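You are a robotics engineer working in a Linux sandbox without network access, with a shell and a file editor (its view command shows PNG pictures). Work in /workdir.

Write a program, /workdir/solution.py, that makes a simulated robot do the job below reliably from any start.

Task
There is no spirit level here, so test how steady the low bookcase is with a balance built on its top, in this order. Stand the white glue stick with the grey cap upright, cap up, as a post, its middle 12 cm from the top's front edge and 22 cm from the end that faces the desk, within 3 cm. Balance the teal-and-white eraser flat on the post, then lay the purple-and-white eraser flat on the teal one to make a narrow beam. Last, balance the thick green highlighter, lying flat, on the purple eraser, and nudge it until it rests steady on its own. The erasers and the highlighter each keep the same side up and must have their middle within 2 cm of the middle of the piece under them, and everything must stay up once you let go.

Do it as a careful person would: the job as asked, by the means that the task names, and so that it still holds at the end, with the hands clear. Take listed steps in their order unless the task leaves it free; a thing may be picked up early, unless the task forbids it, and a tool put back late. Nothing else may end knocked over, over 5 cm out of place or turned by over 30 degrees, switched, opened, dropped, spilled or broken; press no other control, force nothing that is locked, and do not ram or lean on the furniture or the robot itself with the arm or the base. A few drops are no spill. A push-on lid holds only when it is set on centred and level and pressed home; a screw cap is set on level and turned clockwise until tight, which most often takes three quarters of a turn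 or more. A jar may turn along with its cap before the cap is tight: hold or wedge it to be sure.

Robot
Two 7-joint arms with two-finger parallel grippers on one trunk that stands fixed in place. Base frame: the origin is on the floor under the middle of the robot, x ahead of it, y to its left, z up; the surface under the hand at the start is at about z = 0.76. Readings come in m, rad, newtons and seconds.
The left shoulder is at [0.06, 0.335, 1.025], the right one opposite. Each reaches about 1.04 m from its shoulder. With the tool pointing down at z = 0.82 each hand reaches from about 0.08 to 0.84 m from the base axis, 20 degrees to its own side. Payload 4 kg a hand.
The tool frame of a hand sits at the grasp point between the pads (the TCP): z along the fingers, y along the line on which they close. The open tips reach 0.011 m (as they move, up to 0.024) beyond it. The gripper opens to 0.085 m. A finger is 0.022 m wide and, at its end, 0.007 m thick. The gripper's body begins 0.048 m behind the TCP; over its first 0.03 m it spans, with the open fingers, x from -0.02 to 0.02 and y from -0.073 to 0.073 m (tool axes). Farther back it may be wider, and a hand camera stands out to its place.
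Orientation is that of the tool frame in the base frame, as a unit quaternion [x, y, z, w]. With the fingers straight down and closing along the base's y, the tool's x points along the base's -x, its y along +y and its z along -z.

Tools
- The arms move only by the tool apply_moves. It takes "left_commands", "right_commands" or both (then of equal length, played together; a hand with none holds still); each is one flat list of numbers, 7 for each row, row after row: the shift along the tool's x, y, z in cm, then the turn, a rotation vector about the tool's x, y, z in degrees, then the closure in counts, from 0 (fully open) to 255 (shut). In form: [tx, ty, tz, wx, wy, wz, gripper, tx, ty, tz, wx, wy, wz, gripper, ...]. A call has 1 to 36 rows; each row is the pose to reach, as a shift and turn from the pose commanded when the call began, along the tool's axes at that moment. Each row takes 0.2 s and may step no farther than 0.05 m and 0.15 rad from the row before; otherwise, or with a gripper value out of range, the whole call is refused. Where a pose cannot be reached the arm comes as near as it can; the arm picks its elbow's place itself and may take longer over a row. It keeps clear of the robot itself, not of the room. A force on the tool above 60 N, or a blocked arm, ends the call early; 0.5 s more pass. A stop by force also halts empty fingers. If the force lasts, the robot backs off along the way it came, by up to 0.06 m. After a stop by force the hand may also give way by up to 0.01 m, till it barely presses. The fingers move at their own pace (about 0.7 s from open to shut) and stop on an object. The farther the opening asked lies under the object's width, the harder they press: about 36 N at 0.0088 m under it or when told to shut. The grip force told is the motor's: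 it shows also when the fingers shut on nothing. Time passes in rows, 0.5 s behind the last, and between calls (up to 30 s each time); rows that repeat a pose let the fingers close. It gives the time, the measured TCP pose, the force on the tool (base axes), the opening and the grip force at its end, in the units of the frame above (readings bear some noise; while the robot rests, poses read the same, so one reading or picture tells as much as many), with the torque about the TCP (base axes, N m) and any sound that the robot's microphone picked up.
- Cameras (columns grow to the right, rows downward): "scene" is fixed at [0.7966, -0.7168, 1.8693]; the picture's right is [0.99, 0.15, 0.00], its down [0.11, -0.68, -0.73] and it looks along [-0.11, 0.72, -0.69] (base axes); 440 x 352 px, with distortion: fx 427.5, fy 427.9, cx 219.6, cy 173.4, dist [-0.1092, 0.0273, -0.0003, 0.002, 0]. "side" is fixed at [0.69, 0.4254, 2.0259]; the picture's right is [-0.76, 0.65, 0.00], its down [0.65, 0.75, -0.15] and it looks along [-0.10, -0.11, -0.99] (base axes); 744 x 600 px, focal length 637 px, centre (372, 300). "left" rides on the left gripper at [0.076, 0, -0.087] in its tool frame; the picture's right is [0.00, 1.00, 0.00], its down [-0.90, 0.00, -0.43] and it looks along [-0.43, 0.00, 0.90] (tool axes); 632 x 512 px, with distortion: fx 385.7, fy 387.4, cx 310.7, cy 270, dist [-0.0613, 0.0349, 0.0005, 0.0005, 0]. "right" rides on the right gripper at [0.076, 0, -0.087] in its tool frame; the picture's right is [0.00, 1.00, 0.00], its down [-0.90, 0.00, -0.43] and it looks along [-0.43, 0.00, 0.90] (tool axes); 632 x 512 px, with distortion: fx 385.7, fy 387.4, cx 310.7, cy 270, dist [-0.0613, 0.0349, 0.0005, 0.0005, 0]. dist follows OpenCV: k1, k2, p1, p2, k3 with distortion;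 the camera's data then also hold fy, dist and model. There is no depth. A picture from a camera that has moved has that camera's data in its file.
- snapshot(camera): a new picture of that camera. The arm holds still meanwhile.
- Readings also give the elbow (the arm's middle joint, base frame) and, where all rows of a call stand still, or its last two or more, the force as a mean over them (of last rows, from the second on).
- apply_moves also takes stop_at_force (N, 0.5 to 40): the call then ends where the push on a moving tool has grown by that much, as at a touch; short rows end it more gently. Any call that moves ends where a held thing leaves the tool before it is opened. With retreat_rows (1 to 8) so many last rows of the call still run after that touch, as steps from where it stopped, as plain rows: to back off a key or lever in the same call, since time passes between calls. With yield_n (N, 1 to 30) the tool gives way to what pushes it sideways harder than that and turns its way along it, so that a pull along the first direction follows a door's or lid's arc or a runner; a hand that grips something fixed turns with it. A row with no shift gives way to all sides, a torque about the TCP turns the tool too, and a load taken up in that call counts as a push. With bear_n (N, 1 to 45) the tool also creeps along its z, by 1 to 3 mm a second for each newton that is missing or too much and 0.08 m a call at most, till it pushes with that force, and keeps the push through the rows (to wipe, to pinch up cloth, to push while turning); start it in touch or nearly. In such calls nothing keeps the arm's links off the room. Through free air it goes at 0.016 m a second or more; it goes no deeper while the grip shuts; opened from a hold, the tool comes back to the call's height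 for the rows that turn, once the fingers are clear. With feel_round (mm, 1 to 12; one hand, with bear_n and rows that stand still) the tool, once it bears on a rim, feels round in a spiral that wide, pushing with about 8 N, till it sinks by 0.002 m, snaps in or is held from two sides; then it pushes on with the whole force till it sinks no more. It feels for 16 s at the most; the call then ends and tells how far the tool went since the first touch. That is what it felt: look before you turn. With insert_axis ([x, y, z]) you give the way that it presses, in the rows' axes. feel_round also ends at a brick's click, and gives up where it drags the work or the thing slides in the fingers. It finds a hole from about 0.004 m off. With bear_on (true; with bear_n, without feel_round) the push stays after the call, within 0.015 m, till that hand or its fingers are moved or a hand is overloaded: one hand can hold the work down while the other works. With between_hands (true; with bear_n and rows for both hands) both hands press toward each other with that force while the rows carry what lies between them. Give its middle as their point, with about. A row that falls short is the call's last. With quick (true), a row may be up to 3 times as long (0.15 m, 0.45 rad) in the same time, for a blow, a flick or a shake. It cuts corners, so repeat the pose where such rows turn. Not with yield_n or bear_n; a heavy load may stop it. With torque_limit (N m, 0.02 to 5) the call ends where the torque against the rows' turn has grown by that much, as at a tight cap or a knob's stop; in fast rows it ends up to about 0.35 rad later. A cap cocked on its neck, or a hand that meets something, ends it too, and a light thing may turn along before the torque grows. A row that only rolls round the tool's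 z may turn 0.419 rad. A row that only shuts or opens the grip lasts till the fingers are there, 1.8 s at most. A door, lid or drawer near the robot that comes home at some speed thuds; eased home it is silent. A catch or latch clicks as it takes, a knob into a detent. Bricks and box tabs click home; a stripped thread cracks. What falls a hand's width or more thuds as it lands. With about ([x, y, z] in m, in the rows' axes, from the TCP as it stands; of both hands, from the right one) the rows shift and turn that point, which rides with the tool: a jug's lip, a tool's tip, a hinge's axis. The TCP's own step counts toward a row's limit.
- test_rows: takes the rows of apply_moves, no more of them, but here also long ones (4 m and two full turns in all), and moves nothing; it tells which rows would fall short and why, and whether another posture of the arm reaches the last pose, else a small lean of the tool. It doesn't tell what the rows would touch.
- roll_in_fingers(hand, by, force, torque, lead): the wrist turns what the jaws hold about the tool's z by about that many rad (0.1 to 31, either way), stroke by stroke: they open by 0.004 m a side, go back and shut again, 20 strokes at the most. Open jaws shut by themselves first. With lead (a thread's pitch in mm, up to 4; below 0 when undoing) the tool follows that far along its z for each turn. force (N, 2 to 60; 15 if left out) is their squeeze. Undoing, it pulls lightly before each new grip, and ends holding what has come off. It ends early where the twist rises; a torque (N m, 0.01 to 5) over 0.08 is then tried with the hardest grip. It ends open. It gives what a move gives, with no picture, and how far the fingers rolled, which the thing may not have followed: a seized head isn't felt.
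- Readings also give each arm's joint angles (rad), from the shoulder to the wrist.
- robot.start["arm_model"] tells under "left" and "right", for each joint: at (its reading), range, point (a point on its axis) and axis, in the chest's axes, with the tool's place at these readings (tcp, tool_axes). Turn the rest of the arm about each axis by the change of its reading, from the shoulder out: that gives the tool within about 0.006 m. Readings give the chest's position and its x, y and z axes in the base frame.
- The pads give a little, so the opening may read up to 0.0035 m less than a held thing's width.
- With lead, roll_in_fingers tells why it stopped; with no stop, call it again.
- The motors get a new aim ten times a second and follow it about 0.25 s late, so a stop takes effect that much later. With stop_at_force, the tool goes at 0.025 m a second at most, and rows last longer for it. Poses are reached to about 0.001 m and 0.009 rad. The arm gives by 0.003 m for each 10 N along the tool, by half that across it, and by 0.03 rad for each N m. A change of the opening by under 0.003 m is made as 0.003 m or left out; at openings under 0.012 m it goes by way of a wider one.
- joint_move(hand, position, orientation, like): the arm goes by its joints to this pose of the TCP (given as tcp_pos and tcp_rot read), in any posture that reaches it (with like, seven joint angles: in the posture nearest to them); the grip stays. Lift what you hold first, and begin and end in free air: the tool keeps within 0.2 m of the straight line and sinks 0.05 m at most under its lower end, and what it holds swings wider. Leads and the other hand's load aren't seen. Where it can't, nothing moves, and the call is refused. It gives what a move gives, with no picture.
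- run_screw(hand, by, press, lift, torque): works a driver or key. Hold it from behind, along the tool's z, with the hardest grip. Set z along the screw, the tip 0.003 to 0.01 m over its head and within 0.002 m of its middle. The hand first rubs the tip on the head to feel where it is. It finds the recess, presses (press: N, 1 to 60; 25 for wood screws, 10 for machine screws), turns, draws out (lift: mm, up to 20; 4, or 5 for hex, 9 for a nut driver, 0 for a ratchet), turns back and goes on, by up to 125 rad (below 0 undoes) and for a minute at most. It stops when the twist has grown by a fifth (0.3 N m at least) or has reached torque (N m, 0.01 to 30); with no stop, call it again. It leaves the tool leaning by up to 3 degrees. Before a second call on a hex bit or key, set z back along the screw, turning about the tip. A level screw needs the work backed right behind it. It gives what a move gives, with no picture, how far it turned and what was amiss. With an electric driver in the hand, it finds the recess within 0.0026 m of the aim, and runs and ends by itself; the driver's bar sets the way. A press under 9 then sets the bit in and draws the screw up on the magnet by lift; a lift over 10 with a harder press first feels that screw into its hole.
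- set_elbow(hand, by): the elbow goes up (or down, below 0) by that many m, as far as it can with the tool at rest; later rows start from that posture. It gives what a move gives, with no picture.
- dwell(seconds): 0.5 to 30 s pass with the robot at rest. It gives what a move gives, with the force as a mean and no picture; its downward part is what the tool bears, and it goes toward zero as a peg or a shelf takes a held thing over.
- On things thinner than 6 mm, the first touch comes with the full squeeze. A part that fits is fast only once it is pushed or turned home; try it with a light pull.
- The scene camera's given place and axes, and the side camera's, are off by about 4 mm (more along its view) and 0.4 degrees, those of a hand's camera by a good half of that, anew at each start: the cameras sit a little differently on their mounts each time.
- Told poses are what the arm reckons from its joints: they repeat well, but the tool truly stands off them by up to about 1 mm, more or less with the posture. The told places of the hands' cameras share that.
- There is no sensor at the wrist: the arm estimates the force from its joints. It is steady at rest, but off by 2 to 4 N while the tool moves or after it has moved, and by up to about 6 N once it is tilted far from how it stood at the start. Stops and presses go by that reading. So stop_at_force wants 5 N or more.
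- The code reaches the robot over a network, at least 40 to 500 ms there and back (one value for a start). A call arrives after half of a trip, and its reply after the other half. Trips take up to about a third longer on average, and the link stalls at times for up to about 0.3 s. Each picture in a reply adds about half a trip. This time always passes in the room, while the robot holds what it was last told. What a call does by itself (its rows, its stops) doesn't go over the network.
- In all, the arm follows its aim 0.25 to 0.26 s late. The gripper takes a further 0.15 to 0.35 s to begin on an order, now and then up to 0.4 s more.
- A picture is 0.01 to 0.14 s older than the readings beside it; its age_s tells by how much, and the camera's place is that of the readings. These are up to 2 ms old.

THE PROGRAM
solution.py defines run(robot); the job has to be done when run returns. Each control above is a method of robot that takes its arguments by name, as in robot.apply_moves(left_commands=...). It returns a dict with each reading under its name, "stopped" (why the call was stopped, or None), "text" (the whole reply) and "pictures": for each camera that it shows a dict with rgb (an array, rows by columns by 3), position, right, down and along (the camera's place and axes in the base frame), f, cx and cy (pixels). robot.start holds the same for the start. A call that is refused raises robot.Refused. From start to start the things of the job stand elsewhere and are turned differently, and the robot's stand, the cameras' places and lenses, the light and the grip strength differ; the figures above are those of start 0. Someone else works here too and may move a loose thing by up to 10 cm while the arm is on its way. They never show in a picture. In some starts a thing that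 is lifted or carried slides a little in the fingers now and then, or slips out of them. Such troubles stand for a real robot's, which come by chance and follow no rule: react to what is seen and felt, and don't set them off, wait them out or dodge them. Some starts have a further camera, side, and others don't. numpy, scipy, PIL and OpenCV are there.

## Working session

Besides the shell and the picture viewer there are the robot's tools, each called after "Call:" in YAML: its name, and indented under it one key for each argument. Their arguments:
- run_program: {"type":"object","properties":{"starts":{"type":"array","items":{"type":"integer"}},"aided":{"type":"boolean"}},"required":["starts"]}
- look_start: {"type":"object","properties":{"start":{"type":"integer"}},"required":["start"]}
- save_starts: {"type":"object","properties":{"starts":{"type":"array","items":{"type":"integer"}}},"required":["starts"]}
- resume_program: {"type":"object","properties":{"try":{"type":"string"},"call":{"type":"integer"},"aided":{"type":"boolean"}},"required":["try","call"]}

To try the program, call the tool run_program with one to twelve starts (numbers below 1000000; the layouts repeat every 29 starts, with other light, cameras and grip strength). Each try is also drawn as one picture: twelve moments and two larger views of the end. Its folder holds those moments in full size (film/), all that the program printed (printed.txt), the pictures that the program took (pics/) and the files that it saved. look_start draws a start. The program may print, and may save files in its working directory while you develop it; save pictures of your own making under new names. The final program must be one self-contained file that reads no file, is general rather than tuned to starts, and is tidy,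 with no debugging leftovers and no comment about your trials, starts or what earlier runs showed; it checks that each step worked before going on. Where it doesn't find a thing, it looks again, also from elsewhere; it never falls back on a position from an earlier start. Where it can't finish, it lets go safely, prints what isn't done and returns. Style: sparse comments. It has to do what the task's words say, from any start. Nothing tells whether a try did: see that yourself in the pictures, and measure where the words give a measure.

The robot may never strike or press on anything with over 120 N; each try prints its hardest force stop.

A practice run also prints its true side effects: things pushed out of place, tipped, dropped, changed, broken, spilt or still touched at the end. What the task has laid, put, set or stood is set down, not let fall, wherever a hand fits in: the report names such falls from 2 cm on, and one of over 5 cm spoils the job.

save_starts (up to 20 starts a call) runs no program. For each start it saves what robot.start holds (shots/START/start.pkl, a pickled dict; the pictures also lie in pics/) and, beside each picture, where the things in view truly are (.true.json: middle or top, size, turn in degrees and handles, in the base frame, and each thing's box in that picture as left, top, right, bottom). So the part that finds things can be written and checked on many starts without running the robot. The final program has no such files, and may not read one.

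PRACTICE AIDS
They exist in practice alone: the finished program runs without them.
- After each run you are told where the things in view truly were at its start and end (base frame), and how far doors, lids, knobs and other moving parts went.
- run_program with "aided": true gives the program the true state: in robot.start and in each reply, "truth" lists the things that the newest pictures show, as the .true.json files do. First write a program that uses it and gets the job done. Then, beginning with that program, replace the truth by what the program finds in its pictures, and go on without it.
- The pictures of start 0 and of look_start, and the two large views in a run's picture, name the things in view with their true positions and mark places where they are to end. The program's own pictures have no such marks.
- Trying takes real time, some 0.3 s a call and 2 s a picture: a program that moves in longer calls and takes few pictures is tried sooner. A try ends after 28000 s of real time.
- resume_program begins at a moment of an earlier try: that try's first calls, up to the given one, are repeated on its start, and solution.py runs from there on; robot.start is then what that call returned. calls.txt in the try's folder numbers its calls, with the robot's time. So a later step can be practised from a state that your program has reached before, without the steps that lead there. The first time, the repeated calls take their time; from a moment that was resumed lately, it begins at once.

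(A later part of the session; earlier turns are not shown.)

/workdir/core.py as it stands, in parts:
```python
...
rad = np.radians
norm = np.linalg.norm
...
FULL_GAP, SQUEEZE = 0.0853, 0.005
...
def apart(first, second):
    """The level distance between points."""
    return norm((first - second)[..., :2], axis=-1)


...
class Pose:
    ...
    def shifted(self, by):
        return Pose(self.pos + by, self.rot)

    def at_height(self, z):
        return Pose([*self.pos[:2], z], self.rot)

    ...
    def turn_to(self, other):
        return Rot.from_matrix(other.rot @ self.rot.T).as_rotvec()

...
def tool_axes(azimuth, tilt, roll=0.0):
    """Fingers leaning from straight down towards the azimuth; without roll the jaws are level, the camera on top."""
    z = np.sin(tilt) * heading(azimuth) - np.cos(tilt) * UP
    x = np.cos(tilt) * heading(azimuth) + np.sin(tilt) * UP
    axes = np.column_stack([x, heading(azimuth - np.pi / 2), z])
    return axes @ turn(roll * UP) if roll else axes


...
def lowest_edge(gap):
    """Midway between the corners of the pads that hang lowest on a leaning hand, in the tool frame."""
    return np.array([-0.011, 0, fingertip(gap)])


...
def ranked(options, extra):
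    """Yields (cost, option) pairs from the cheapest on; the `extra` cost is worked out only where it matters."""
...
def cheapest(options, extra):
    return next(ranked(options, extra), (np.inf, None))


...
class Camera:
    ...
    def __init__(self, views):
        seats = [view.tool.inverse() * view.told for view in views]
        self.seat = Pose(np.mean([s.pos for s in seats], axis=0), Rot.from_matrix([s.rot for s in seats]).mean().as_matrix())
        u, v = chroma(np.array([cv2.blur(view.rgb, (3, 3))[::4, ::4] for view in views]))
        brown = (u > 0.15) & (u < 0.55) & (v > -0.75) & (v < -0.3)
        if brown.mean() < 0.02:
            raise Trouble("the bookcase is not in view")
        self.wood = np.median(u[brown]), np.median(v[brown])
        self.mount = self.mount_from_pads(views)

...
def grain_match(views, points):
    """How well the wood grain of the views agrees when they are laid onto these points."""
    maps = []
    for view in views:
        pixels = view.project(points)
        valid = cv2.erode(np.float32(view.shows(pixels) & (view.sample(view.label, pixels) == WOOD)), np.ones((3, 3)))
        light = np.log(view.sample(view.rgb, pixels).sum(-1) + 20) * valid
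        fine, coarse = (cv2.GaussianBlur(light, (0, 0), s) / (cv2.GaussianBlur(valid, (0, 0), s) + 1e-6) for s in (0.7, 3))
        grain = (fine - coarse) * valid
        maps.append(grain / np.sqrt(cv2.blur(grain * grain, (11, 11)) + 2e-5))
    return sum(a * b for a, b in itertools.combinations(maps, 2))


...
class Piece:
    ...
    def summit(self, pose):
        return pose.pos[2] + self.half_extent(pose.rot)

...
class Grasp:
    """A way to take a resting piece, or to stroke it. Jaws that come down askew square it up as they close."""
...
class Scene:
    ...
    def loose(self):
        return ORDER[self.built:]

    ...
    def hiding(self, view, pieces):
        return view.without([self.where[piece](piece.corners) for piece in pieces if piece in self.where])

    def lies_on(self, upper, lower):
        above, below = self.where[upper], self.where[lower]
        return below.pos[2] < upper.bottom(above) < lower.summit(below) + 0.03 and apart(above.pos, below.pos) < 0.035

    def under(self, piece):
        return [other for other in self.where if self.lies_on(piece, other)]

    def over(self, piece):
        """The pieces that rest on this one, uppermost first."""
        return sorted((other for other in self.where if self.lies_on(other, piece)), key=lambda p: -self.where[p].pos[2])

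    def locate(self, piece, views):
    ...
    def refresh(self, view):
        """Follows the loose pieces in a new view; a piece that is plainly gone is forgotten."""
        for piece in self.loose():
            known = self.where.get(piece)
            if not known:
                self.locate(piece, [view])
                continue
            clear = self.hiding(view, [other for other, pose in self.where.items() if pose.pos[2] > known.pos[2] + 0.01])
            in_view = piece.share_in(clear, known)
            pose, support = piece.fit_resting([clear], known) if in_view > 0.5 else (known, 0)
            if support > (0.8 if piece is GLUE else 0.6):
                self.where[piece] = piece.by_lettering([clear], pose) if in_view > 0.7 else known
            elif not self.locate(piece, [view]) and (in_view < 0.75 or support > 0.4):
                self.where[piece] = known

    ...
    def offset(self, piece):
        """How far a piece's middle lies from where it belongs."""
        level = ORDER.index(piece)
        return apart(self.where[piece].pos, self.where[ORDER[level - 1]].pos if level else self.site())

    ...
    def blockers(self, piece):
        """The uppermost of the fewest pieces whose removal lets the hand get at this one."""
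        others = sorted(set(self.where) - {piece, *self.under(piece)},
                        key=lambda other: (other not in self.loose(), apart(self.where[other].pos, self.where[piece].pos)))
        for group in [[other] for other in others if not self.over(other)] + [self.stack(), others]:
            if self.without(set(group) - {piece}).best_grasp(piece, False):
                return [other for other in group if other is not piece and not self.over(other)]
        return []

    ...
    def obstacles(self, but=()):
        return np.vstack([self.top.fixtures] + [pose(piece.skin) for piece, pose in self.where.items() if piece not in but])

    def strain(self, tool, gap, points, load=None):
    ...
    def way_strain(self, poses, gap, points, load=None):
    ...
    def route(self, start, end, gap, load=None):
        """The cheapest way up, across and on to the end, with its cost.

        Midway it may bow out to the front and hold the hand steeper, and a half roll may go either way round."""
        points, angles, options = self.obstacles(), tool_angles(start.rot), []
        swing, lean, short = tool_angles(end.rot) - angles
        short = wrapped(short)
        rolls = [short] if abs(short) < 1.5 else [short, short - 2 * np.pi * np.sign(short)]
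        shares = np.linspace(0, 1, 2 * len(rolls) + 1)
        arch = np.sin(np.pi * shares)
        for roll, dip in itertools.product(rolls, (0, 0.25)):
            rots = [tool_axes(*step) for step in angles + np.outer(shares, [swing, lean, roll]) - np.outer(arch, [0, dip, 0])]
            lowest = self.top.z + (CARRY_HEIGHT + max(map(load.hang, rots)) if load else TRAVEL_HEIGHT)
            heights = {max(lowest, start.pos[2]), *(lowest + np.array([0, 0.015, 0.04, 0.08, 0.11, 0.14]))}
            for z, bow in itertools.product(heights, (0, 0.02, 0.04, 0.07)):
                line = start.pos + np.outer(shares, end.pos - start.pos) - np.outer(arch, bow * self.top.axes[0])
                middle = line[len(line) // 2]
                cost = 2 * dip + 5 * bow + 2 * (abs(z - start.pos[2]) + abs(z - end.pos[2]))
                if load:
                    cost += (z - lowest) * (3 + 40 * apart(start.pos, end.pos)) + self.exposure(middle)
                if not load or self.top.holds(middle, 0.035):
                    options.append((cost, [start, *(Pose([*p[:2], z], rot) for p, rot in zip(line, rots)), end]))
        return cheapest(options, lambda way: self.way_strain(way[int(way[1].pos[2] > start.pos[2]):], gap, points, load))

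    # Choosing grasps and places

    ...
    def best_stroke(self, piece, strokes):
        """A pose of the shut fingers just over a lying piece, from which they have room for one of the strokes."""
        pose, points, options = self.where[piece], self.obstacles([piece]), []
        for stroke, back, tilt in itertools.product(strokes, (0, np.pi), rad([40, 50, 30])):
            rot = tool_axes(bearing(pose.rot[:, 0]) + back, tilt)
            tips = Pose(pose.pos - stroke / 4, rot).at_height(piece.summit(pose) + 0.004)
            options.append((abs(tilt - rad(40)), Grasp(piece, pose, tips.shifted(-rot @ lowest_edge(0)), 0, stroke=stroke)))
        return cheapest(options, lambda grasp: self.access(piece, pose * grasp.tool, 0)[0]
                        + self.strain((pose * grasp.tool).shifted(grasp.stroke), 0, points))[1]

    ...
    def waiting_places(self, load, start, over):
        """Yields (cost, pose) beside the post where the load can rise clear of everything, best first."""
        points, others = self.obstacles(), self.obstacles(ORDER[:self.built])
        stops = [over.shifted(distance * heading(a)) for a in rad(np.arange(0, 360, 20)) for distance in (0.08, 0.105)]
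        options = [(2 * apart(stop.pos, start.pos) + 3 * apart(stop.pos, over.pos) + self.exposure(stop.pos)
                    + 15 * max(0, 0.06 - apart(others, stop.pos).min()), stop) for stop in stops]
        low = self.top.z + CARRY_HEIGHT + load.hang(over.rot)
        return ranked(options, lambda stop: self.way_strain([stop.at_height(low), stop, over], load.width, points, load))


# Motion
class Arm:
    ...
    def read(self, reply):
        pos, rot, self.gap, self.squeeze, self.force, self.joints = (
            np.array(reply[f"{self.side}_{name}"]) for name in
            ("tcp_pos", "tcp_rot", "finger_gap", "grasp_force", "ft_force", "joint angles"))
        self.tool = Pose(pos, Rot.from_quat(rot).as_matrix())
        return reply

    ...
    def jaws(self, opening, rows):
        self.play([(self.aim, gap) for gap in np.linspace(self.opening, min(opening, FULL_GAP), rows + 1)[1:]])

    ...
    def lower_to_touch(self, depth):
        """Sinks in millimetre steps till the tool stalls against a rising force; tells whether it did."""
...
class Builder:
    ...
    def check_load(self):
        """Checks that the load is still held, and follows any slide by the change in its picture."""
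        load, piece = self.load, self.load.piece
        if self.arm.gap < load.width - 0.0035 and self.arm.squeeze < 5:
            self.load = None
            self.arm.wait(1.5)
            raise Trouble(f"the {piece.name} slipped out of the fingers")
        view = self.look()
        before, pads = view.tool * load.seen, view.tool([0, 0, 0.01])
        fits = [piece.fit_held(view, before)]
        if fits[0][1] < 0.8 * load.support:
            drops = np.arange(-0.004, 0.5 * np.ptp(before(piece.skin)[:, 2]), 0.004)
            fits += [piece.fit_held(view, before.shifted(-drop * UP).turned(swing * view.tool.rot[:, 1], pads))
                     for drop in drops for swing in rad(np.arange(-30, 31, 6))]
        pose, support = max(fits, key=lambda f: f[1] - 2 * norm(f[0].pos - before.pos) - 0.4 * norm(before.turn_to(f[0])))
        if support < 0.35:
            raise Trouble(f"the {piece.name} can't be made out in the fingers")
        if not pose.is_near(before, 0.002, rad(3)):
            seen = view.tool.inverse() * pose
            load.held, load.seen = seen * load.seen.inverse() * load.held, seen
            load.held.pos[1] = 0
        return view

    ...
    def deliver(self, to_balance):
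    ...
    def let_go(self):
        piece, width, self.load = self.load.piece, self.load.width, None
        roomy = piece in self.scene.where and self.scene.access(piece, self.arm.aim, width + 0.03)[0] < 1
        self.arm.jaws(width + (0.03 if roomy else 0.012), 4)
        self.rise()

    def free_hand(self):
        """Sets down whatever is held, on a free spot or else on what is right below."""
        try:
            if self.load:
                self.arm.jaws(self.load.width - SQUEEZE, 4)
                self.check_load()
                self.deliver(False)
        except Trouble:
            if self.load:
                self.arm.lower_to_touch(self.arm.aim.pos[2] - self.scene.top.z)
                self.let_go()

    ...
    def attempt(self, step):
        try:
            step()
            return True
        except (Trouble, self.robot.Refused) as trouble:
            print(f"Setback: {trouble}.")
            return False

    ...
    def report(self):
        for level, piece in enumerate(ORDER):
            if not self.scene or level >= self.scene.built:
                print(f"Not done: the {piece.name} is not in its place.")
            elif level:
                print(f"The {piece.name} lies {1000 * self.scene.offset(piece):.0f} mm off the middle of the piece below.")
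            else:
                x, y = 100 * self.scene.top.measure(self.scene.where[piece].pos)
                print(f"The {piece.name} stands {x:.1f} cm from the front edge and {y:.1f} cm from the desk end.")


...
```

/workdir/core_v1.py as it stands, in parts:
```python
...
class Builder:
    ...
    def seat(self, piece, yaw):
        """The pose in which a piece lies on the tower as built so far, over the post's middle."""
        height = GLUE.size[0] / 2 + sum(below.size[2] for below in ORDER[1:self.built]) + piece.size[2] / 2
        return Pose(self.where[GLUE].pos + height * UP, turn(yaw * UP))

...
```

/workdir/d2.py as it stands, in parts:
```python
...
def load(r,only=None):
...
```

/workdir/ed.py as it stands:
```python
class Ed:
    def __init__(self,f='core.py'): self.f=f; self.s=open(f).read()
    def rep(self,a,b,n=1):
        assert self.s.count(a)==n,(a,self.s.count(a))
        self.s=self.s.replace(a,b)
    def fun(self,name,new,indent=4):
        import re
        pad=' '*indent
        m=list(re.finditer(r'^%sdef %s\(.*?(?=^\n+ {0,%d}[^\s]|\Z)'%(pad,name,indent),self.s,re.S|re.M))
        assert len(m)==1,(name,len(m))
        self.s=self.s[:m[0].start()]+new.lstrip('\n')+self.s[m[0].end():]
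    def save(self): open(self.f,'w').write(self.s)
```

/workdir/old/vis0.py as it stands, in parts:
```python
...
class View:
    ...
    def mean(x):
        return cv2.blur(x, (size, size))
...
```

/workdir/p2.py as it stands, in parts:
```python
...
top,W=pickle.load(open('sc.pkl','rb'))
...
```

```bash
cd /workdir && python - <<'E'
from ed import Ed
e=Ed()
e.rep("""        self.seat = Pose(np.mean([s.pos for s in seats], axis=0), Rot.from_matrix([s.rot for s in seats]).mean().as_matrix())
""","""        self.seat = Pose(np.mean([seat.pos for seat in seats], axis=0),
                         Rot.from_matrix([seat.rot for seat in seats]).mean().as_matrix())
""")
e.rep("""        fine, coarse = (cv2.GaussianBlur(light, (0, 0), s) / (cv2.GaussianBlur(valid, (0, 0), s) + 1e-6) for s in (0.7, 3))
""","""        fine, coarse = (cv2.GaussianBlur(light, (0, 0), blur) / (cv2.GaussianBlur(valid, (0, 0), blur) + 1e-6)
                        for blur in (0.7, 3))
""")
e.rep("""        return sorted((other for other in self.where if self.lies_on(other, piece)), key=lambda p: -self.where[p].pos[2])
""","""        above = [other for other in self.where if self.lies_on(other, piece)]
        return sorted(above, key=lambda other: -self.where[other].pos[2])
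""")
e.rep("""            clear = self.hiding(view, [other for other, pose in self.where.items() if pose.pos[2] > known.pos[2] + 0.01])
""","""            higher = [other for other, pose in self.where.items() if pose.pos[2] > known.pos[2] + 0.01]
            clear = self.hiding(view, higher)
""")
e.rep("""        others = sorted(set(self.where) - {piece, *self.under(piece)},
                        key=lambda other: (other not in self.loose(), apart(self.where[other].pos, self.where[piece].pos)))
""","""        middle = self.where[piece].pos
        others = sorted(set(self.where) - {piece, *self.under(piece)},
                        key=lambda other: (other not in self.loose(), apart(self.where[other].pos, middle)))
""")
e.rep("""        return np.vstack([self.top.fixtures] + [pose(piece.skin) for piece, pose in self.where.items() if piece not in but])
""","""        skins = [pose(piece.skin) for piece, pose in self.where.items() if piece not in but]
        return np.vstack([self.top.fixtures, *skins])
""")
e.rep("""            rots = [tool_axes(*step) for step in angles + np.outer(shares, [swing, lean, roll]) - np.outer(arch, [0, dip, 0])]
""","""            steps = angles + np.outer(shares, [swing, lean, roll]) - np.outer(arch, [0, dip, 0])
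            rots = [tool_axes(*step) for step in steps]
""")
e.rep("""        return cheapest(options, lambda way: self.way_strain(way[int(way[1].pos[2] > start.pos[2]):], gap, points, load))
""","""        return cheapest(options, lambda way: self.way_strain(
            way[1:] if way[1].pos[2] > start.pos[2] else way, gap, points, load))
""")
e.rep("""            tips = Pose(pose.pos - stroke / 4, rot).at_height(piece.summit(pose) + 0.004)
            options.append((abs(tilt - rad(40)), Grasp(piece, pose, tips.shifted(-rot @ lowest_edge(0)), 0, stroke=stroke)))
""","""            tips = Pose(pose.pos - stroke / 4, rot).at_height(piece.summit(pose) + 0.004)
            tool = tips.shifted(-rot @ lowest_edge(0))
            options.append((abs(tilt - rad(40)), Grasp(piece, pose, tool, 0, stroke=stroke)))
""")
e.rep("""        return ranked(options, lambda stop: self.way_strain([stop.at_height(low), stop, over], load.width, points, load))
""","""        return ranked(options, lambda stop: self.way_strain(
            [stop.at_height(low), stop, over], load.width, points, load))
""")
e.rep("""        pose, support = max(fits, key=lambda f: f[1] - 2 * norm(f[0].pos - before.pos) - 0.4 * norm(before.turn_to(f[0])))
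""","""        changes = [2 * norm(pose.pos - before.pos) + 0.4 * norm(before.turn_to(pose)) for pose, _ in fits]
        pose, support = fits[np.argmax([support - change for (_, support), change in zip(fits, changes)])]
""")
e.rep("""                print(f"The {piece.name} lies {1000 * self.scene.offset(piece):.0f} mm off the middle of the piece below.")
""","""                offset = 1000 * self.scene.offset(piece)
                print(f"The {piece.name} lies {offset:.0f} mm off the middle of the piece below.")
""")
e.rep("""        except (Trouble, self.robot.Refused) as trouble:
""","""        except (Trouble, self.robot.Refused, ValueError, LookupError, cv2.error) as trouble:
""")
e.save()
E
awk 'length>120{print FILENAME": "FNR": "length": "$0}' core.py; grep -n "#" core.py; sed -n '/    def advance/,$p' core.py
```

```text
18:ROLL_TRAVEL = 0.9  # diameters of finger travel for each radian that a round piece rolls under the pads
27:# Geometry
178:# Pictures
339:# The bookcase
448:            # The fan's head overhangs its foot.
468:# The pieces
528:            # Rims get more points than the long sides, which say nothing of a shift along the piece.
705:# Planning
779:    # The pieces' places
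894:    # Keeping clear
972:    # Choosing grasps and places
994:            # A beam at 45 degrees to the arm lets the hand come along it and, from the highlighter's side, across it.
1111:# Motion
1195:    # Looking
1250:    # Taking
1380:    # Carrying and setting down
1473:    # The job
    def advance(self):
        """Puts the next piece on the balance, or makes one move that brings that nearer."""
        scene, piece = self.scene, ORDER[self.scene.built]
        self.find_missing()
        if piece not in scene.where:
            others = [other for other in scene.loose() if other in scene.where and not scene.over(other)]
            if others:
                self.transfer(scene.chance.choice(others), False)
            raise Trouble(f"the {piece.name} is nowhere to be seen")
        if scene.hemmed_in not in scene.where:
            others = scene.in_the_way(piece)
            if not others and self.transfer(piece, True):
                return
            if not others and piece is HIGHLIGHTER and self.stroke(piece, scene.rolling_strokes):
                return
            scene.hemmed_in = (others or [piece])[0]
        if not scene.over(scene.hemmed_in) and self.transfer(scene.hemmed_in, False):
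            scene.hemmed_in = None
        elif not any(self.transfer(other, False) for other in scene.blockers(scene.hemmed_in)):
            piece, scene.hemmed_in = scene.hemmed_in, None
            if not self.stroke(piece, scene.dragging_strokes):
                raise Trouble(f"there is no room to take the {piece.name}")

    def attempt(self, step):
        try:
            step()
            return True
        except (Trouble, self.robot.Refused, ValueError, LookupError, cv2.error) as trouble:
            print(f"Setback: {trouble}.")
            return False

    def build(self):
        failures = 0
        for _ in range(40):
            failures = 0 if self.attempt(self.advance) else failures + 1
            self.scene.variety = 0.4 * max(0, failures - 1)
            self.attempt(self.free_hand)
            if self.attempt(self.inspect) and self.scene.built == len(ORDER):
                self.arm.wait(3)
                self.attempt(self.inspect)
            if self.scene.built == len(ORDER) or failures == 8:
                return

    def withdraw(self):
        self.free_hand()
        self.travel(HOME, FULL_GAP)

    def report(self):
        for level, piece in enumerate(ORDER):
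            if not self.scene or level >= self.scene.built:
                print(f"Not done: the {piece.name} is not in its place.")
            elif level:
                offset = 1000 * self.scene.offset(piece)
                print(f"The {piece.name} lies {offset:.0f} mm off the middle of the piece below.")
            else:
                x, y = 100 * self.scene.top.measure(self.scene.where[piece].pos)
                print(f"The {piece.name} stands {x:.1f} cm from the front edge and {y:.1f} cm from the desk end.")


def run(robot):
    builder = Builder(robot)
    if builder.attempt(builder.survey):
        builder.attempt(builder.build)
        builder.attempt(builder.withdraw)
    builder.report()
```

```bash
cd /workdir && python - <<'E'
s=open('core.py').read()
a=s.index("    def free_hand(self):"); b=s.index("    # The job")
s=s[:a]+'''    def put_aside(self):
        self.arm.jaws(self.load.width - SQUEEZE, 4)
        self.check_load()
        self.deliver(False)

    def free_hand(self):
        """Sets down whatever is held, on a free spot or else on what is right below."""
        if self.load:
            self.attempt(self.put_aside)
        if self.load:
            self.arm.lower_to_touch(self.arm.aim.pos[2] - self.scene.top.z)
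            self.let_go()

'''+s[b:]
open('core.py','w').write(s)
E
python -c "import core" && N=6 timeout 300 python p2.py lie side teal_edge hl_up; cp core.py old/core_v2b.py; cp core.py solution.py
```

```text
lie [5, 5, 5, 4, 5, 4] 30
side [6, 6, 6, 6, 5, 5] 44
teal_edge [5, 6, 4, 5, 5, 5] 29
hl_up [1, 8, 1, 1, 1, 1] 11
```

Call:
run_program:
  starts: [112,113,114,115,116,117,118,119,120,121,122,123]

```text
start 112: the program ran to its end; ended at 266 s after 200 calls; force stops 0; side effects: none; picture: runs/022_start112/film.png
truly, at the start (base frame, m): glue stick middle [0.778, 0.402, 0.948], turned 99.0 degrees; low bookcase top top [0.838, 0.37, 0.9], turned -90.0 degrees; eraser middle [0.73, 0.38, 0.906], turned -90.0 degrees; eraser middle [0.74, 0.03, 0.906], turned 0.0 degrees; highlighter middle [0.78, 0.1, 0.908], turned 0.0 degrees; desk fan vanes middle [0.803, 0.58, 1.165], turned to 0.0 degrees (shut 0.0, open 180.0); mug middle [0.53, -0.2, 0.807], turned -50.0 degrees; desk fan speed dial middle [0.775, 0.58, 0.947], turned to 0.0 degrees (shut 0.0, open 120.0); desk fan middle [0.845, 0.58, 1.099], turned -90.0 degrees
truly, at the end (base frame, m): glue stick middle [0.798, 0.2, 0.948], turned 79.0 degrees; low bookcase top top [0.838, 0.37, 0.9], turned -90.0 degrees; eraser middle [0.798, 0.2, 1.003], turned -55.0 degrees; eraser middle [0.798, 0.2, 1.014], turned -55.0 degrees; highlighter middle [0.798, 0.201, 1.028], turned 34.0 degrees; desk fan vanes middle [0.803, 0.58, 1.165], turned to 0.0 degrees (shut 0.0, open 180.0)
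truly, parts that move: desk fan vanes turns from 0 (shut) to 180 (open) degrees: 0 at the start, 0 to 0 on the way, 0 at the end; desk fan speed dial turns from 0 (shut) to 120 (open) degrees: 0 at the start, 0 to 0 on the way, 0 at the end; desk lamp switch slides from 0 (shut) to 2 (open) mm: -0 at the start, -0 to -0 on the way, -0 at the end
The glue stick stands 12.0 cm from the front edge and 22.0 cm from the desk end.
The teal eraser lies 1 mm off the middle of the piece below.
The purple eraser lies 1 mm off the middle of the piece below.
The highlighter lies 1 mm off the middle of the piece below.

start 113: the program ran to its end; ended at 249 s after 198 calls; force stops 0; side effects: none; picture: runs/022_start113/film.png
truly, at the start (base frame, m): glue stick middle [0.929, 0.186, 0.948], turned -103.0 degrees; low bookcase top top [0.838, 0.37, 0.9], turned -90.0 degrees; eraser middle [0.73, 0.38, 0.906], turned -90.0 degrees; eraser middle [0.74, 0.03, 0.906], turned 0.0 degrees; highlighter middle [0.78, 0.1, 0.908], turned 0.0 degrees
truly, at the end (base frame, m): glue stick middle [0.797, 0.2, 0.948], turned -63.0 degrees; low bookcase top top [0.838, 0.37, 0.9], turned -90.0 degrees; eraser middle [0.797, 0.201, 1.003], turned -56.0 degrees; eraser middle [0.798, 0.2, 1.014], turned -53.0 degrees; highlighter middle [0.797, 0.201, 1.028], turned 37.0 degrees; desk fan vanes middle [0.803, 0.58, 1.165], turned to 0.0 degrees (shut 0.0, open 180.0)
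truly, parts that move: desk fan vanes turns from 0 (shut) to 180 (open) degrees: 0 at the start, 0 to 0 on the way, 0 at the end; desk fan speed dial turns from 0 (shut) to 120 (open) degrees: 0 at the start, 0 to 0 on the way, 0 at the end; desk lamp switch slides from 0 (shut) to 2 (open) mm: -0 at the start, -0 to -0 on the way, -0 at the end
The glue stick stands 12.0 cm from the front edge and 22.1 cm from the desk end.
The teal eraser lies 1 mm off the middle of the piece below.
The purple eraser lies 1 mm off the middle of the piece below.
The highlighter lies 1 mm off the middle of the piece below.

start 114: the program ran to its end; ended at 277 s after 203 calls; force stops 0; side effects: none; picture: runs/022_start114/film.png
truly, at the start (base frame, m): glue stick middle [0.889, 0.127, 0.948], turned 26.0 degrees; low bookcase top top [0.838, 0.37, 0.9], turned -90.0 degrees; eraser middle [0.73, 0.38, 0.906], turned -90.0 degrees; eraser middle [0.74, 0.03, 0.906], turned 0.0 degrees; highlighter middle [0.78, 0.1, 0.908], turned 0.0 degrees; mug middle [0.53, -0.2, 0.807], turned -50.0 degrees
truly, at the end (base frame, m): glue stick middle [0.796, 0.199, 0.948], turned 22.0 degrees; low bookcase top top [0.838, 0.37, 0.9], turned -90.0 degrees; eraser middle [0.796, 0.2, 1.003], turned -56.0 degrees; eraser middle [0.796, 0.2, 1.014], turned -56.0 degrees; highlighter middle [0.795, 0.2, 1.028], turned 33.0 degrees; desk fan vanes middle [0.803, 0.58, 1.165], turned to 0.0 degrees (shut 0.0, open 180.0)
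truly, parts that move: desk fan vanes turns from 0 (shut) to 180 (open) degrees: 0 at the start, 0 to 0 on the way, 0 at the end; desk fan speed dial turns from 0 (shut) to 120 (open) degrees: 0 at the start, 0 to 0 on the way, 0 at the end; desk lamp switch slides from 0 (shut) to 2 (open) mm: -0 at the start, -0 to -0 on the way, -0 at the end
The glue stick stands 12.0 cm from the front edge and 21.9 cm from the desk end.
The teal eraser lies 1 mm off the middle of the piece below.
The purple eraser lies 1 mm off the middle of the piece below.
The highlighter lies 1 mm off the middle of the piece below.

start 115: the program ran to its end; ended at 263 s after 196 calls; force stops 0; side effects: none; picture: runs/022_start115/film.png
truly, at the start (base frame, m): glue stick middle [0.904, 0.113, 0.948], turned 30.0 degrees; low bookcase top top [0.838, 0.37, 0.9], turned -90.0 degrees; eraser middle [0.73, 0.38, 0.906], turned -90.0 degrees; eraser middle [0.74, 0.03, 0.906], turned 0.0 degrees; highlighter middle [0.78, 0.1, 0.908], turned 0.0 degrees; mug middle [0.53, -0.2, 0.807], turned -50.0 degrees
truly, at the end (base frame, m): glue stick middle [0.797, 0.201, 0.948], turned 75.0 degrees; low bookcase top top [0.838, 0.37, 0.9], turned -90.0 degrees; eraser middle [0.797, 0.2, 1.003], turned -56.0 degrees; eraser middle [0.796, 0.201, 1.014], turned -56.0 degrees; highlighter middle [0.796, 0.202, 1.028], turned 33.0 degrees; desk fan vanes middle [0.803, 0.58, 1.165], turned to 0.0 degrees (shut 0.0, open 180.0)
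truly, parts that move: desk fan vanes turns from 0 (shut) to 180 (open) degrees: 0 at the start, 0 to 0 on the way, 0 at the end; desk fan speed dial turns from 0 (shut) to 120 (open) degrees: 0 at the start, 0 to 0 on the way, 0 at the end; desk lamp switch slides from 0 (shut) to 2 (open) mm: -0 at the start, -0 to -0 on the way, -0 at the end
The glue stick stands 11.9 cm from the front edge and 22.0 cm from the desk end.
The teal eraser lies 0 mm off the middle of the piece below.
The purple eraser lies 1 mm off the middle of the piece below.
The highlighter lies 1 mm off the middle of the piece below.

start 116: the program ran to its end; ended at 328 s after 201 calls; force stops 0; side effects: none; picture: runs/022_start116/film.png
truly, at the start (base frame, m): glue stick middle [0.818, 0.064, 0.948], turned -11.0 degrees; low bookcase top top [0.838, 0.37, 0.9], turned -90.0 degrees; eraser middle [0.73, 0.38, 0.906], turned -90.0 degrees; eraser middle [0.74, 0.03, 0.906], turned 0.0 degrees; highlighter middle [0.78, 0.1, 0.908], turned 0.0 degrees; mug middle [0.53, -0.2, 0.807], turned -50.0 degrees; code slip middle [0.51, -0.325, 0.761], its own corners [[0.457, -0.355, 0.76], [0.556, -0.365, 0.76], [0.563, -0.296, 0.76], [0.464, -0.285, 0.76]], 100% lying open
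truly, at the end (base frame, m): glue stick middle [0.797, 0.2, 0.948], turned -6.0 degrees; low bookcase top top [0.838, 0.37, 0.9], turned -90.0 degrees; eraser middle [0.798, 0.201, 1.003], turned -56.0 degrees; eraser middle [0.798, 0.2, 1.014], turned -56.0 degrees; highlighter middle [0.797, 0.202, 1.028], turned 34.0 degrees; desk fan vanes middle [0.803, 0.58, 1.165], turned to 0.0 degrees (shut 0.0, open 180.0)
truly, parts that move: desk fan vanes turns from 0 (shut) to 180 (open) degrees: 0 at the start, 0 to 0 on the way, 0 at the end; desk fan speed dial turns from 0 (shut) to 120 (open) degrees: 0 at the start, 0 to 0 on the way, 0 at the end; desk lamp switch slides from 0 (shut) to 2 (open) mm: -0 at the start, -0 to -0 on the way, -0 at the end
Setback: the teal eraser is not where it was.
The glue stick stands 12.0 cm from the front edge and 22.0 cm from the desk end.
The teal eraser lies 1 mm off the middle of the piece below.
The purple eraser lies 1 mm off the middle of the piece below.
The highlighter lies 2 mm off the middle of the piece below.

start 117: the program ran to its end; ended at 290 s after 192 calls; force stops 0; side effects: none; picture: runs/022_start117/film.png
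truly, at the start (base frame, m): glue stick middle [0.692, 0.308, 0.948], turned 103.0 degrees; low bookcase top top [0.838, 0.37, 0.9], turned -90.0 degrees; eraser middle [0.73, 0.38, 0.906], turned -90.0 degrees; eraser middle [0.74, 0.03, 0.906], turned 0.0 degrees; highlighter middle [0.78, 0.1, 0.908], turned 0.0 degrees; mug middle [0.53, -0.2, 0.807], turned -50.0 degrees
truly, at the end (base frame, m): glue stick middle [0.799, 0.203, 0.948], turned 91.0 degrees; low bookcase top top [0.838, 0.37, 0.9], turned -90.0 degrees; eraser middle [0.799, 0.204, 1.003], turned -55.0 degrees; eraser middle [0.799, 0.204, 1.014], turned -56.0 degrees; highlighter middle [0.799, 0.204, 1.028], turned 34.0 degrees; desk fan vanes middle [0.803, 0.58, 1.165], turned to 0.0 degrees (shut 0.0, open 180.0)
truly, parts that move: desk fan vanes turns from 0 (shut) to 180 (open) degrees: 0 at the start, 0 to 0 on the way, 0 at the end; desk fan speed dial turns from 0 (shut) to 120 (open) degrees: 0 at the start, 0 to 0 on the way, 0 at the end; desk lamp switch slides from 0 (shut) to 2 (open) mm: -0 at the start, -0 to -0 on the way, -0 at the end
The glue stick stands 12.1 cm from the front edge and 22.1 cm from the desk end.
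The teal eraser lies 1 mm off the middle of the piece below.
The purple eraser lies 0 mm off the middle of the piece below.
The highlighter lies 1 mm off the middle of the piece below.

start 118: the program ran to its end; ended at 261 s after 196 calls; force stops 0; side effects: none; picture: runs/022_start118/film.png
truly, at the start (base frame, m): glue stick middle [0.693, 0.443, 0.948], turned -101.0 degrees; low bookcase top top [0.838, 0.37, 0.9], turned -90.0 degrees; eraser middle [0.73, 0.38, 0.906], turned -90.0 degrees; eraser middle [0.74, 0.03, 0.906], turned 0.0 degrees; highlighter middle [0.78, 0.1, 0.908], turned 0.0 degrees; mug middle [0.53, -0.2, 0.807], turned -50.0 degrees
truly, at the end (base frame, m): glue stick middle [0.796, 0.199, 0.948], turned -141.0 degrees; low bookcase top top [0.838, 0.37, 0.9], turned -90.0 degrees; eraser middle [0.796, 0.199, 1.003], turned -56.0 degrees; eraser middle [0.796, 0.198, 1.014], turned -56.0 degrees; highlighter middle [0.795, 0.2, 1.028], turned 34.0 degrees; desk fan vanes middle [0.803, 0.58, 1.165], turned to 0.0 degrees (shut 0.0, open 180.0)
truly, parts that move: desk fan vanes turns from 0 (shut) to 180 (open) degrees: 0 at the start, 0 to 0 on the way, 0 at the end; desk fan speed dial turns from 0 (shut) to 120 (open) degrees: 0 at the start, 0 to 0 on the way, 0 at the end; desk lamp switch slides from 0 (shut) to 2 (open) mm: -0 at the start, -0 to -0 on the way, -0 at the end
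The glue stick stands 11.9 cm from the front edge and 22.0 cm from the desk end.
The teal eraser lies 0 mm off the middle of the piece below.
The purple eraser lies 1 mm off the middle of the piece below.
The highlighter lies 2 mm off the middle of the piece below.

start 119: the program ran to its end; ended at 291 s after 192 calls; force stops 0; side effects: none; picture: runs/022_start119/film.png
truly, at the start (base frame, m): glue stick middle [0.89, 0.397, 0.948], turned -84.0 degrees; low bookcase top top [0.838, 0.37, 0.9], turned -90.0 degrees; eraser middle [0.73, 0.38, 0.906], turned -90.0 degrees; eraser middle [0.74, 0.03, 0.906], turned 0.0 degrees; highlighter middle [0.78, 0.1, 0.908], turned 0.0 degrees; desk fan vanes middle [0.803, 0.58, 1.165], turned to 0.0 degrees (shut 0.0, open 180.0); desk fan speed dial middle [0.775, 0.58, 0.947], turned to 0.0 degrees (shut 0.0, open 120.0)
truly, at the end (base frame, m): glue stick middle [0.798, 0.201, 0.948], turned -89.0 degrees; low bookcase top top [0.838, 0.37, 0.9], turned -90.0 degrees; eraser middle [0.799, 0.201, 1.003], turned -56.0 degrees; eraser middle [0.797, 0.2, 1.014], turned -56.0 degrees; highlighter middle [0.798, 0.201, 1.028], turned 34.0 degrees; desk fan vanes middle [0.803, 0.58, 1.165], turned to 0.0 degrees (shut 0.0, open 180.0)
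truly, parts that move: desk fan vanes turns from 0 (shut) to 180 (open) degrees: 0 at the start, 0 to 0 on the way, 0 at the end; desk fan speed dial turns from 0 (shut) to 120 (open) degrees: 0 at the start, 0 to 0 on the way, 0 at the end; desk lamp switch slides from 0 (shut) to 2 (open) mm: -0 at the start, -0 to -0 on the way, -0 at the end
The glue stick stands 12.0 cm from the front edge and 22.1 cm from the desk end.
The teal eraser lies 1 mm off the middle of the piece below.
The purple eraser lies 1 mm off the middle of the piece below.
The highlighter lies 1 mm off the middle of the piece below.

start 120: the program ran to its end; ended at 400 s after 291 calls; force stops 0; side effects: none; picture: runs/022_start120/film.png
truly, at the start (base frame, m): glue stick middle [0.919, 0.293, 0.948], turned -113.0 degrees; low bookcase top top [0.838, 0.37, 0.9], turned -90.0 degrees; eraser middle [0.73, 0.38, 0.906], turned -90.0 degrees; eraser middle [0.74, 0.03, 0.906], turned 0.0 degrees; highlighter middle [0.78, 0.1, 0.908], turned 0.0 degrees; mug middle [0.53, -0.2, 0.807], turned -50.0 degrees
truly, at the end (base frame, m): glue stick middle [0.798, 0.199, 0.948], turned -159.0 degrees; low bookcase top top [0.838, 0.37, 0.9], turned -90.0 degrees; eraser middle [0.799, 0.2, 1.003], turned -56.0 degrees; eraser middle [0.798, 0.199, 1.014], turned -56.0 degrees; highlighter middle [0.799, 0.199, 1.028], turned 34.0 degrees; desk fan vanes middle [0.803, 0.58, 1.165], turned to 0.0 degrees (shut 0.0, open 180.0)
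truly, parts that move: desk fan vanes turns from 0 (shut) to 180 (open) degrees: 0 at the start, 0 to 0 on the way, 0 at the end; desk fan speed dial turns from 0 (shut) to 120 (open) degrees: 0 at the start, 0 to 0 on the way, 0 at the end; desk lamp switch slides from 0 (shut) to 2 (open) mm: -0 at the start, -0 to -0 on the way, -0 at the end
Setback: it found no way there; nothing moved.
Setback: the purple eraser slipped out of the fingers.
Setback: the purple eraser slipped out of the fingers.
The glue stick stands 12.0 cm from the front edge and 22.0 cm from the desk end.
The teal eraser lies 1 mm off the middle of the piece below.
The purple eraser lies 1 mm off the middle of the piece below.
The highlighter lies 1 mm off the middle of the piece below.

start 121: the program ran to its end; ended at 506 s after 368 calls; force stops 0; side effects: none; picture: runs/022_start121/film.png
truly, at the start (base frame, m): glue stick middle [0.833, 0.371, 0.948], turned 103.0 degrees; low bookcase top top [0.838, 0.37, 0.9], turned -90.0 degrees; eraser middle [0.73, 0.38, 0.906], turned -90.0 degrees; eraser middle [0.74, 0.03, 0.906], turned 0.0 degrees; highlighter middle [0.78, 0.1, 0.908], turned 0.0 degrees; mug middle [0.53, -0.2, 0.807], turned -50.0 degrees; code slip middle [0.51, -0.325, 0.761], its own corners [[0.457, -0.355, 0.76], [0.556, -0.365, 0.76], [0.563, -0.296, 0.76], [0.464, -0.285, 0.76]], 100% lying open
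truly, at the end (base frame, m): glue stick middle [0.798, 0.202, 0.948], turned 85.0 degrees; low bookcase top top [0.838, 0.37, 0.9], turned -90.0 degrees; eraser middle [0.798, 0.204, 1.003], turned -56.0 degrees; eraser middle [0.798, 0.204, 1.014], turned -56.0 degrees; highlighter middle [0.799, 0.203, 1.028], turned 33.0 degrees; desk fan vanes middle [0.803, 0.58, 1.165], turned to 0.0 degrees (shut 0.0, open 180.0)
truly, parts that move: desk fan vanes turns from 0 (shut) to 180 (open) degrees: 0 at the start, 0 to 0 on the way, 0 at the end; desk fan speed dial turns from 0 (shut) to 120 (open) degrees: 0 at the start, 0 to 0 on the way, 0 at the end; desk lamp switch slides from 0 (shut) to 2 (open) mm: -0 at the start, -0 to -0 on the way, -0 at the end
Setback: the highlighter would not rest steady.
Setback: there is no way to carry the highlighter.
The glue stick stands 12.0 cm from the front edge and 22.2 cm from the desk end.
The teal eraser lies 2 mm off the middle of the piece below.
The purple eraser lies 0 mm off the middle of the piece below.
The highlighter lies 1 mm off the middle of the piece below.

start 122: the program ran to its end; ended at 317 s after 188 calls; force stops 0; side effects: none; picture: runs/022_start122/film.png
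truly, at the start (base frame, m): glue stick middle [0.956, 0.144, 0.948], turned 68.0 degrees; low bookcase top top [0.838, 0.37, 0.9], turned -90.0 degrees; eraser middle [0.73, 0.38, 0.906], turned -90.0 degrees; eraser middle [0.74, 0.03, 0.906], turned 0.0 degrees; highlighter middle [0.78, 0.1, 0.908], turned 0.0 degrees; mug middle [0.53, -0.2, 0.807], turned -50.0 degrees
truly, at the end (base frame, m): glue stick middle [0.798, 0.2, 0.948], turned 95.0 degrees; low bookcase top top [0.838, 0.37, 0.9], turned -90.0 degrees; eraser middle [0.798, 0.2, 1.003], turned -56.0 degrees; eraser middle [0.798, 0.199, 1.014], turned -56.0 degrees; highlighter middle [0.798, 0.201, 1.028], turned 34.0 degrees; desk fan vanes middle [0.803, 0.58, 1.165], turned to 0.0 degrees (shut 0.0, open 180.0)
truly, parts that move: desk fan vanes turns from 0 (shut) to 180 (open) degrees: 0 at the start, 0 to 0 on the way, 0 at the end; desk fan speed dial turns from 0 (shut) to 120 (open) degrees: 0 at the start, 0 to 0 on the way, 0 at the end; desk lamp switch slides from 0 (shut) to 2 (open) mm: -0 at the start, -0 to -0 on the way, -0 at the end
The glue stick stands 12.0 cm from the front edge and 22.0 cm from the desk end.
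The teal eraser lies 1 mm off the middle of the piece below.
The purple eraser lies 1 mm off the middle of the piece below.
The highlighter lies 2 mm off the middle of the piece below.

start 123: the program ran to its end; ended at 294 s after 229 calls; force stops 0; side effects: none; picture: runs/022_start123/film.png
truly, at the start (base frame, m): glue stick middle [0.732, 0.28, 0.948], turned -18.0 degrees; low bookcase top top [0.838, 0.37, 0.9], turned -90.0 degrees; eraser middle [0.73, 0.38, 0.906], turned -90.0 degrees; eraser middle [0.74, 0.03, 0.906], turned 0.0 degrees; highlighter middle [0.78, 0.1, 0.908], turned 0.0 degrees; mug middle [0.53, -0.2, 0.807], turned -50.0 degrees
truly, at the end (base frame, m): glue stick middle [0.784, 0.204, 0.948], turned -15.0 degrees; low bookcase top top [0.838, 0.37, 0.9], turned -90.0 degrees; eraser middle [0.785, 0.204, 1.003], turned -56.0 degrees; eraser middle [0.784, 0.203, 1.014], turned -55.0 degrees; highlighter middle [0.784, 0.204, 1.028], turned 35.0 degrees; desk fan vanes middle [0.803, 0.58, 1.165], turned to 0.0 degrees (shut 0.0, open 180.0)
truly, parts that move: desk fan vanes turns from 0 (shut) to 180 (open) degrees: 0 at the start, 0 to 0 on the way, 0 at the end; desk fan speed dial turns from 0 (shut) to 120 (open) degrees: 0 at the start, 0 to 0 on the way, 0 at the end; desk lamp switch slides from 0 (shut) to 2 (open) mm: -0 at the start, -0 to -0 on the way, -0 at the end
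Setback: the glue stick can't be made out in the fingers.
Setback: the glue stick can't be made out in the fingers.
Setback: the purple eraser slipped out of the fingers.
The glue stick stands 10.6 cm from the front edge and 22.4 cm from the desk end.
The teal eraser lies 2 mm off the middle of the piece below.
The purple eraser lies 2 mm off the middle of the piece below.
The highlighter lies 1 mm off the middle of the piece below.
```

```bash
cd /workdir; ls runs/022_start121 runs/022_start121/pics | head -20; ls runs/022_start121/pics | wc -l; grep -v "apply_moves\|snapshot" runs/022_start120/calls.txt; echo; grep -v "apply_moves\|snapshot" runs/022_start121/calls.txt; echo;  grep -v "apply_moves\|snapshot" runs/022_start123/calls.txt; cat mont.py
```

```text
runs/022_start121:
calls.txt
film
film.png
pics
printed.txt
solution.py

runs/022_start121/pics:
000_left.json
000_left.png
000_right.json
000_right.png
000_scene.json
000_scene.png
000_side.json
000_side.png
005_left.json
005_left.png
007_left.json
230
2 10.6 s joint_move
43 81.2 s joint_move
138 197.3 s dwell
196 275.0 s dwell
276 377.9 s dwell
285 391.9 s dwell

2 11.2 s joint_move
179 251.1 s dwell
195 271.4 s dwell
211 293.9 s dwell
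227 315.7 s dwell
242 336.0 s dwell
354 483.6 s dwell
363 497.4 s dwell

2 12.4 s joint_move
134 175.7 s dwell
215 273.6 s dwell
224 286.8 s dwell
import sys,cv2,numpy as np
def mont(files,cols,w,out):
    ims=[]
    for f in files:
        im=cv2.imread(f)
        im=cv2.resize(im,(w,int(w*0.81)),interpolation=cv2.INTER_AREA)
        cv2.putText(im,f.replace('shots/','').replace('pics/','')[-28:],(3,14),0,0.45,(0,255,255),1)
        ims.append(im)
    while len(ims)%cols: ims.append(np.zeros_like(ims[0]))
    cv2.imwrite(out,np.vstack([np.hstack(ims[i:i+cols]) for i in range(0,len(ims),cols)]))
if __name__=='__main__':
    mont(sys.argv[4:],int(sys.argv[2]),int(sys.argv[3]),sys.argv[1])
```

View /workdir/runs/022_start121/film.png

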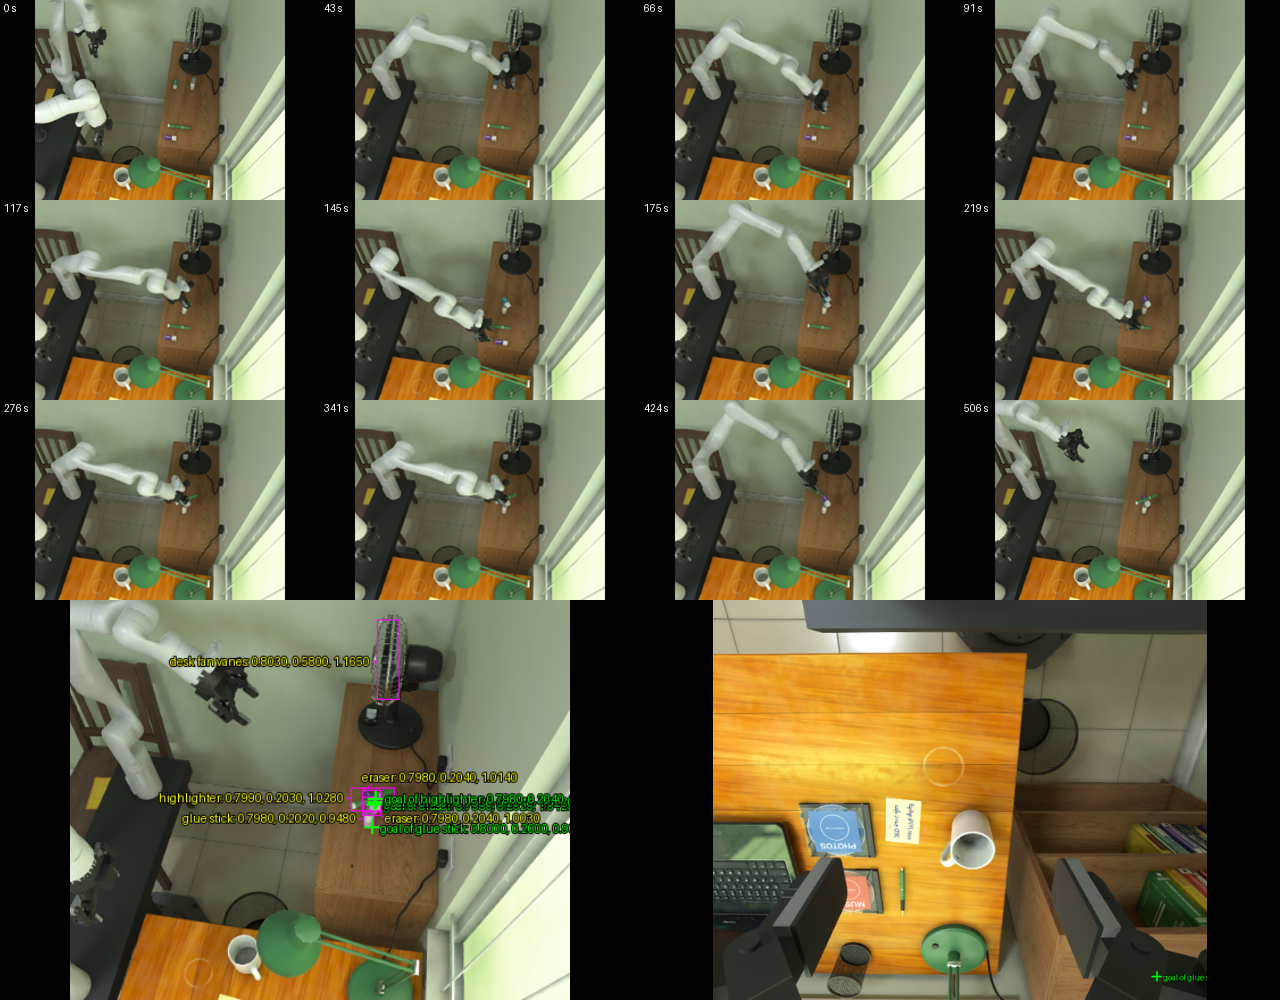

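```bash
cd /workdir && ls runs/022_start121/pics | grep png | sed 's/_left.png//' | tr '\n' ' '; python - <<'E'
import cv2,numpy as np,glob
fs=sorted(glob.glob('/workdir/runs/022_start121/pics/*_left.png'))
ims=[]
for f in fs:
    n=int(f.split('/')[-1][:3])
    if 166<=n<=262:
        im=cv2.imread(f)[120:460,190:440].copy(); cv2.putText(im,str(n),(3,14),0,0.5,(0,255,255),1); ims.append(im)
ims=ims[:24]
while len(ims)%6: ims.append(np.zeros_like(ims[0]))
cv2.imwrite('/workdir/v/a.png',np.vstack([np.hstack(ims[i:i+6]) for i in range(0,len(ims),6)]))
E
```

```text
000 000_right.png 000_scene.png 000_side.png 005 007 010 012 015 017 021 023 025 028 031 033 043 051 053 056 058 062 076 078 080 083 085 087 090 092 094 105 112 115 117 120 124 127 130 132 135 137 139 141 144 146 148 150 161 168 171 173 175 178 181 183 185 187 189 191 194 196 205 209 212 223 226 230 240 244 247 258 261 264 274 277 281 289 291 294 296 299 301 303 305 307 309 312 314 324 331 333 335 337 340 356 358 360 362 366 368 370 372 374 376 378 380 382 384 393 396 401 403 407 409 
```

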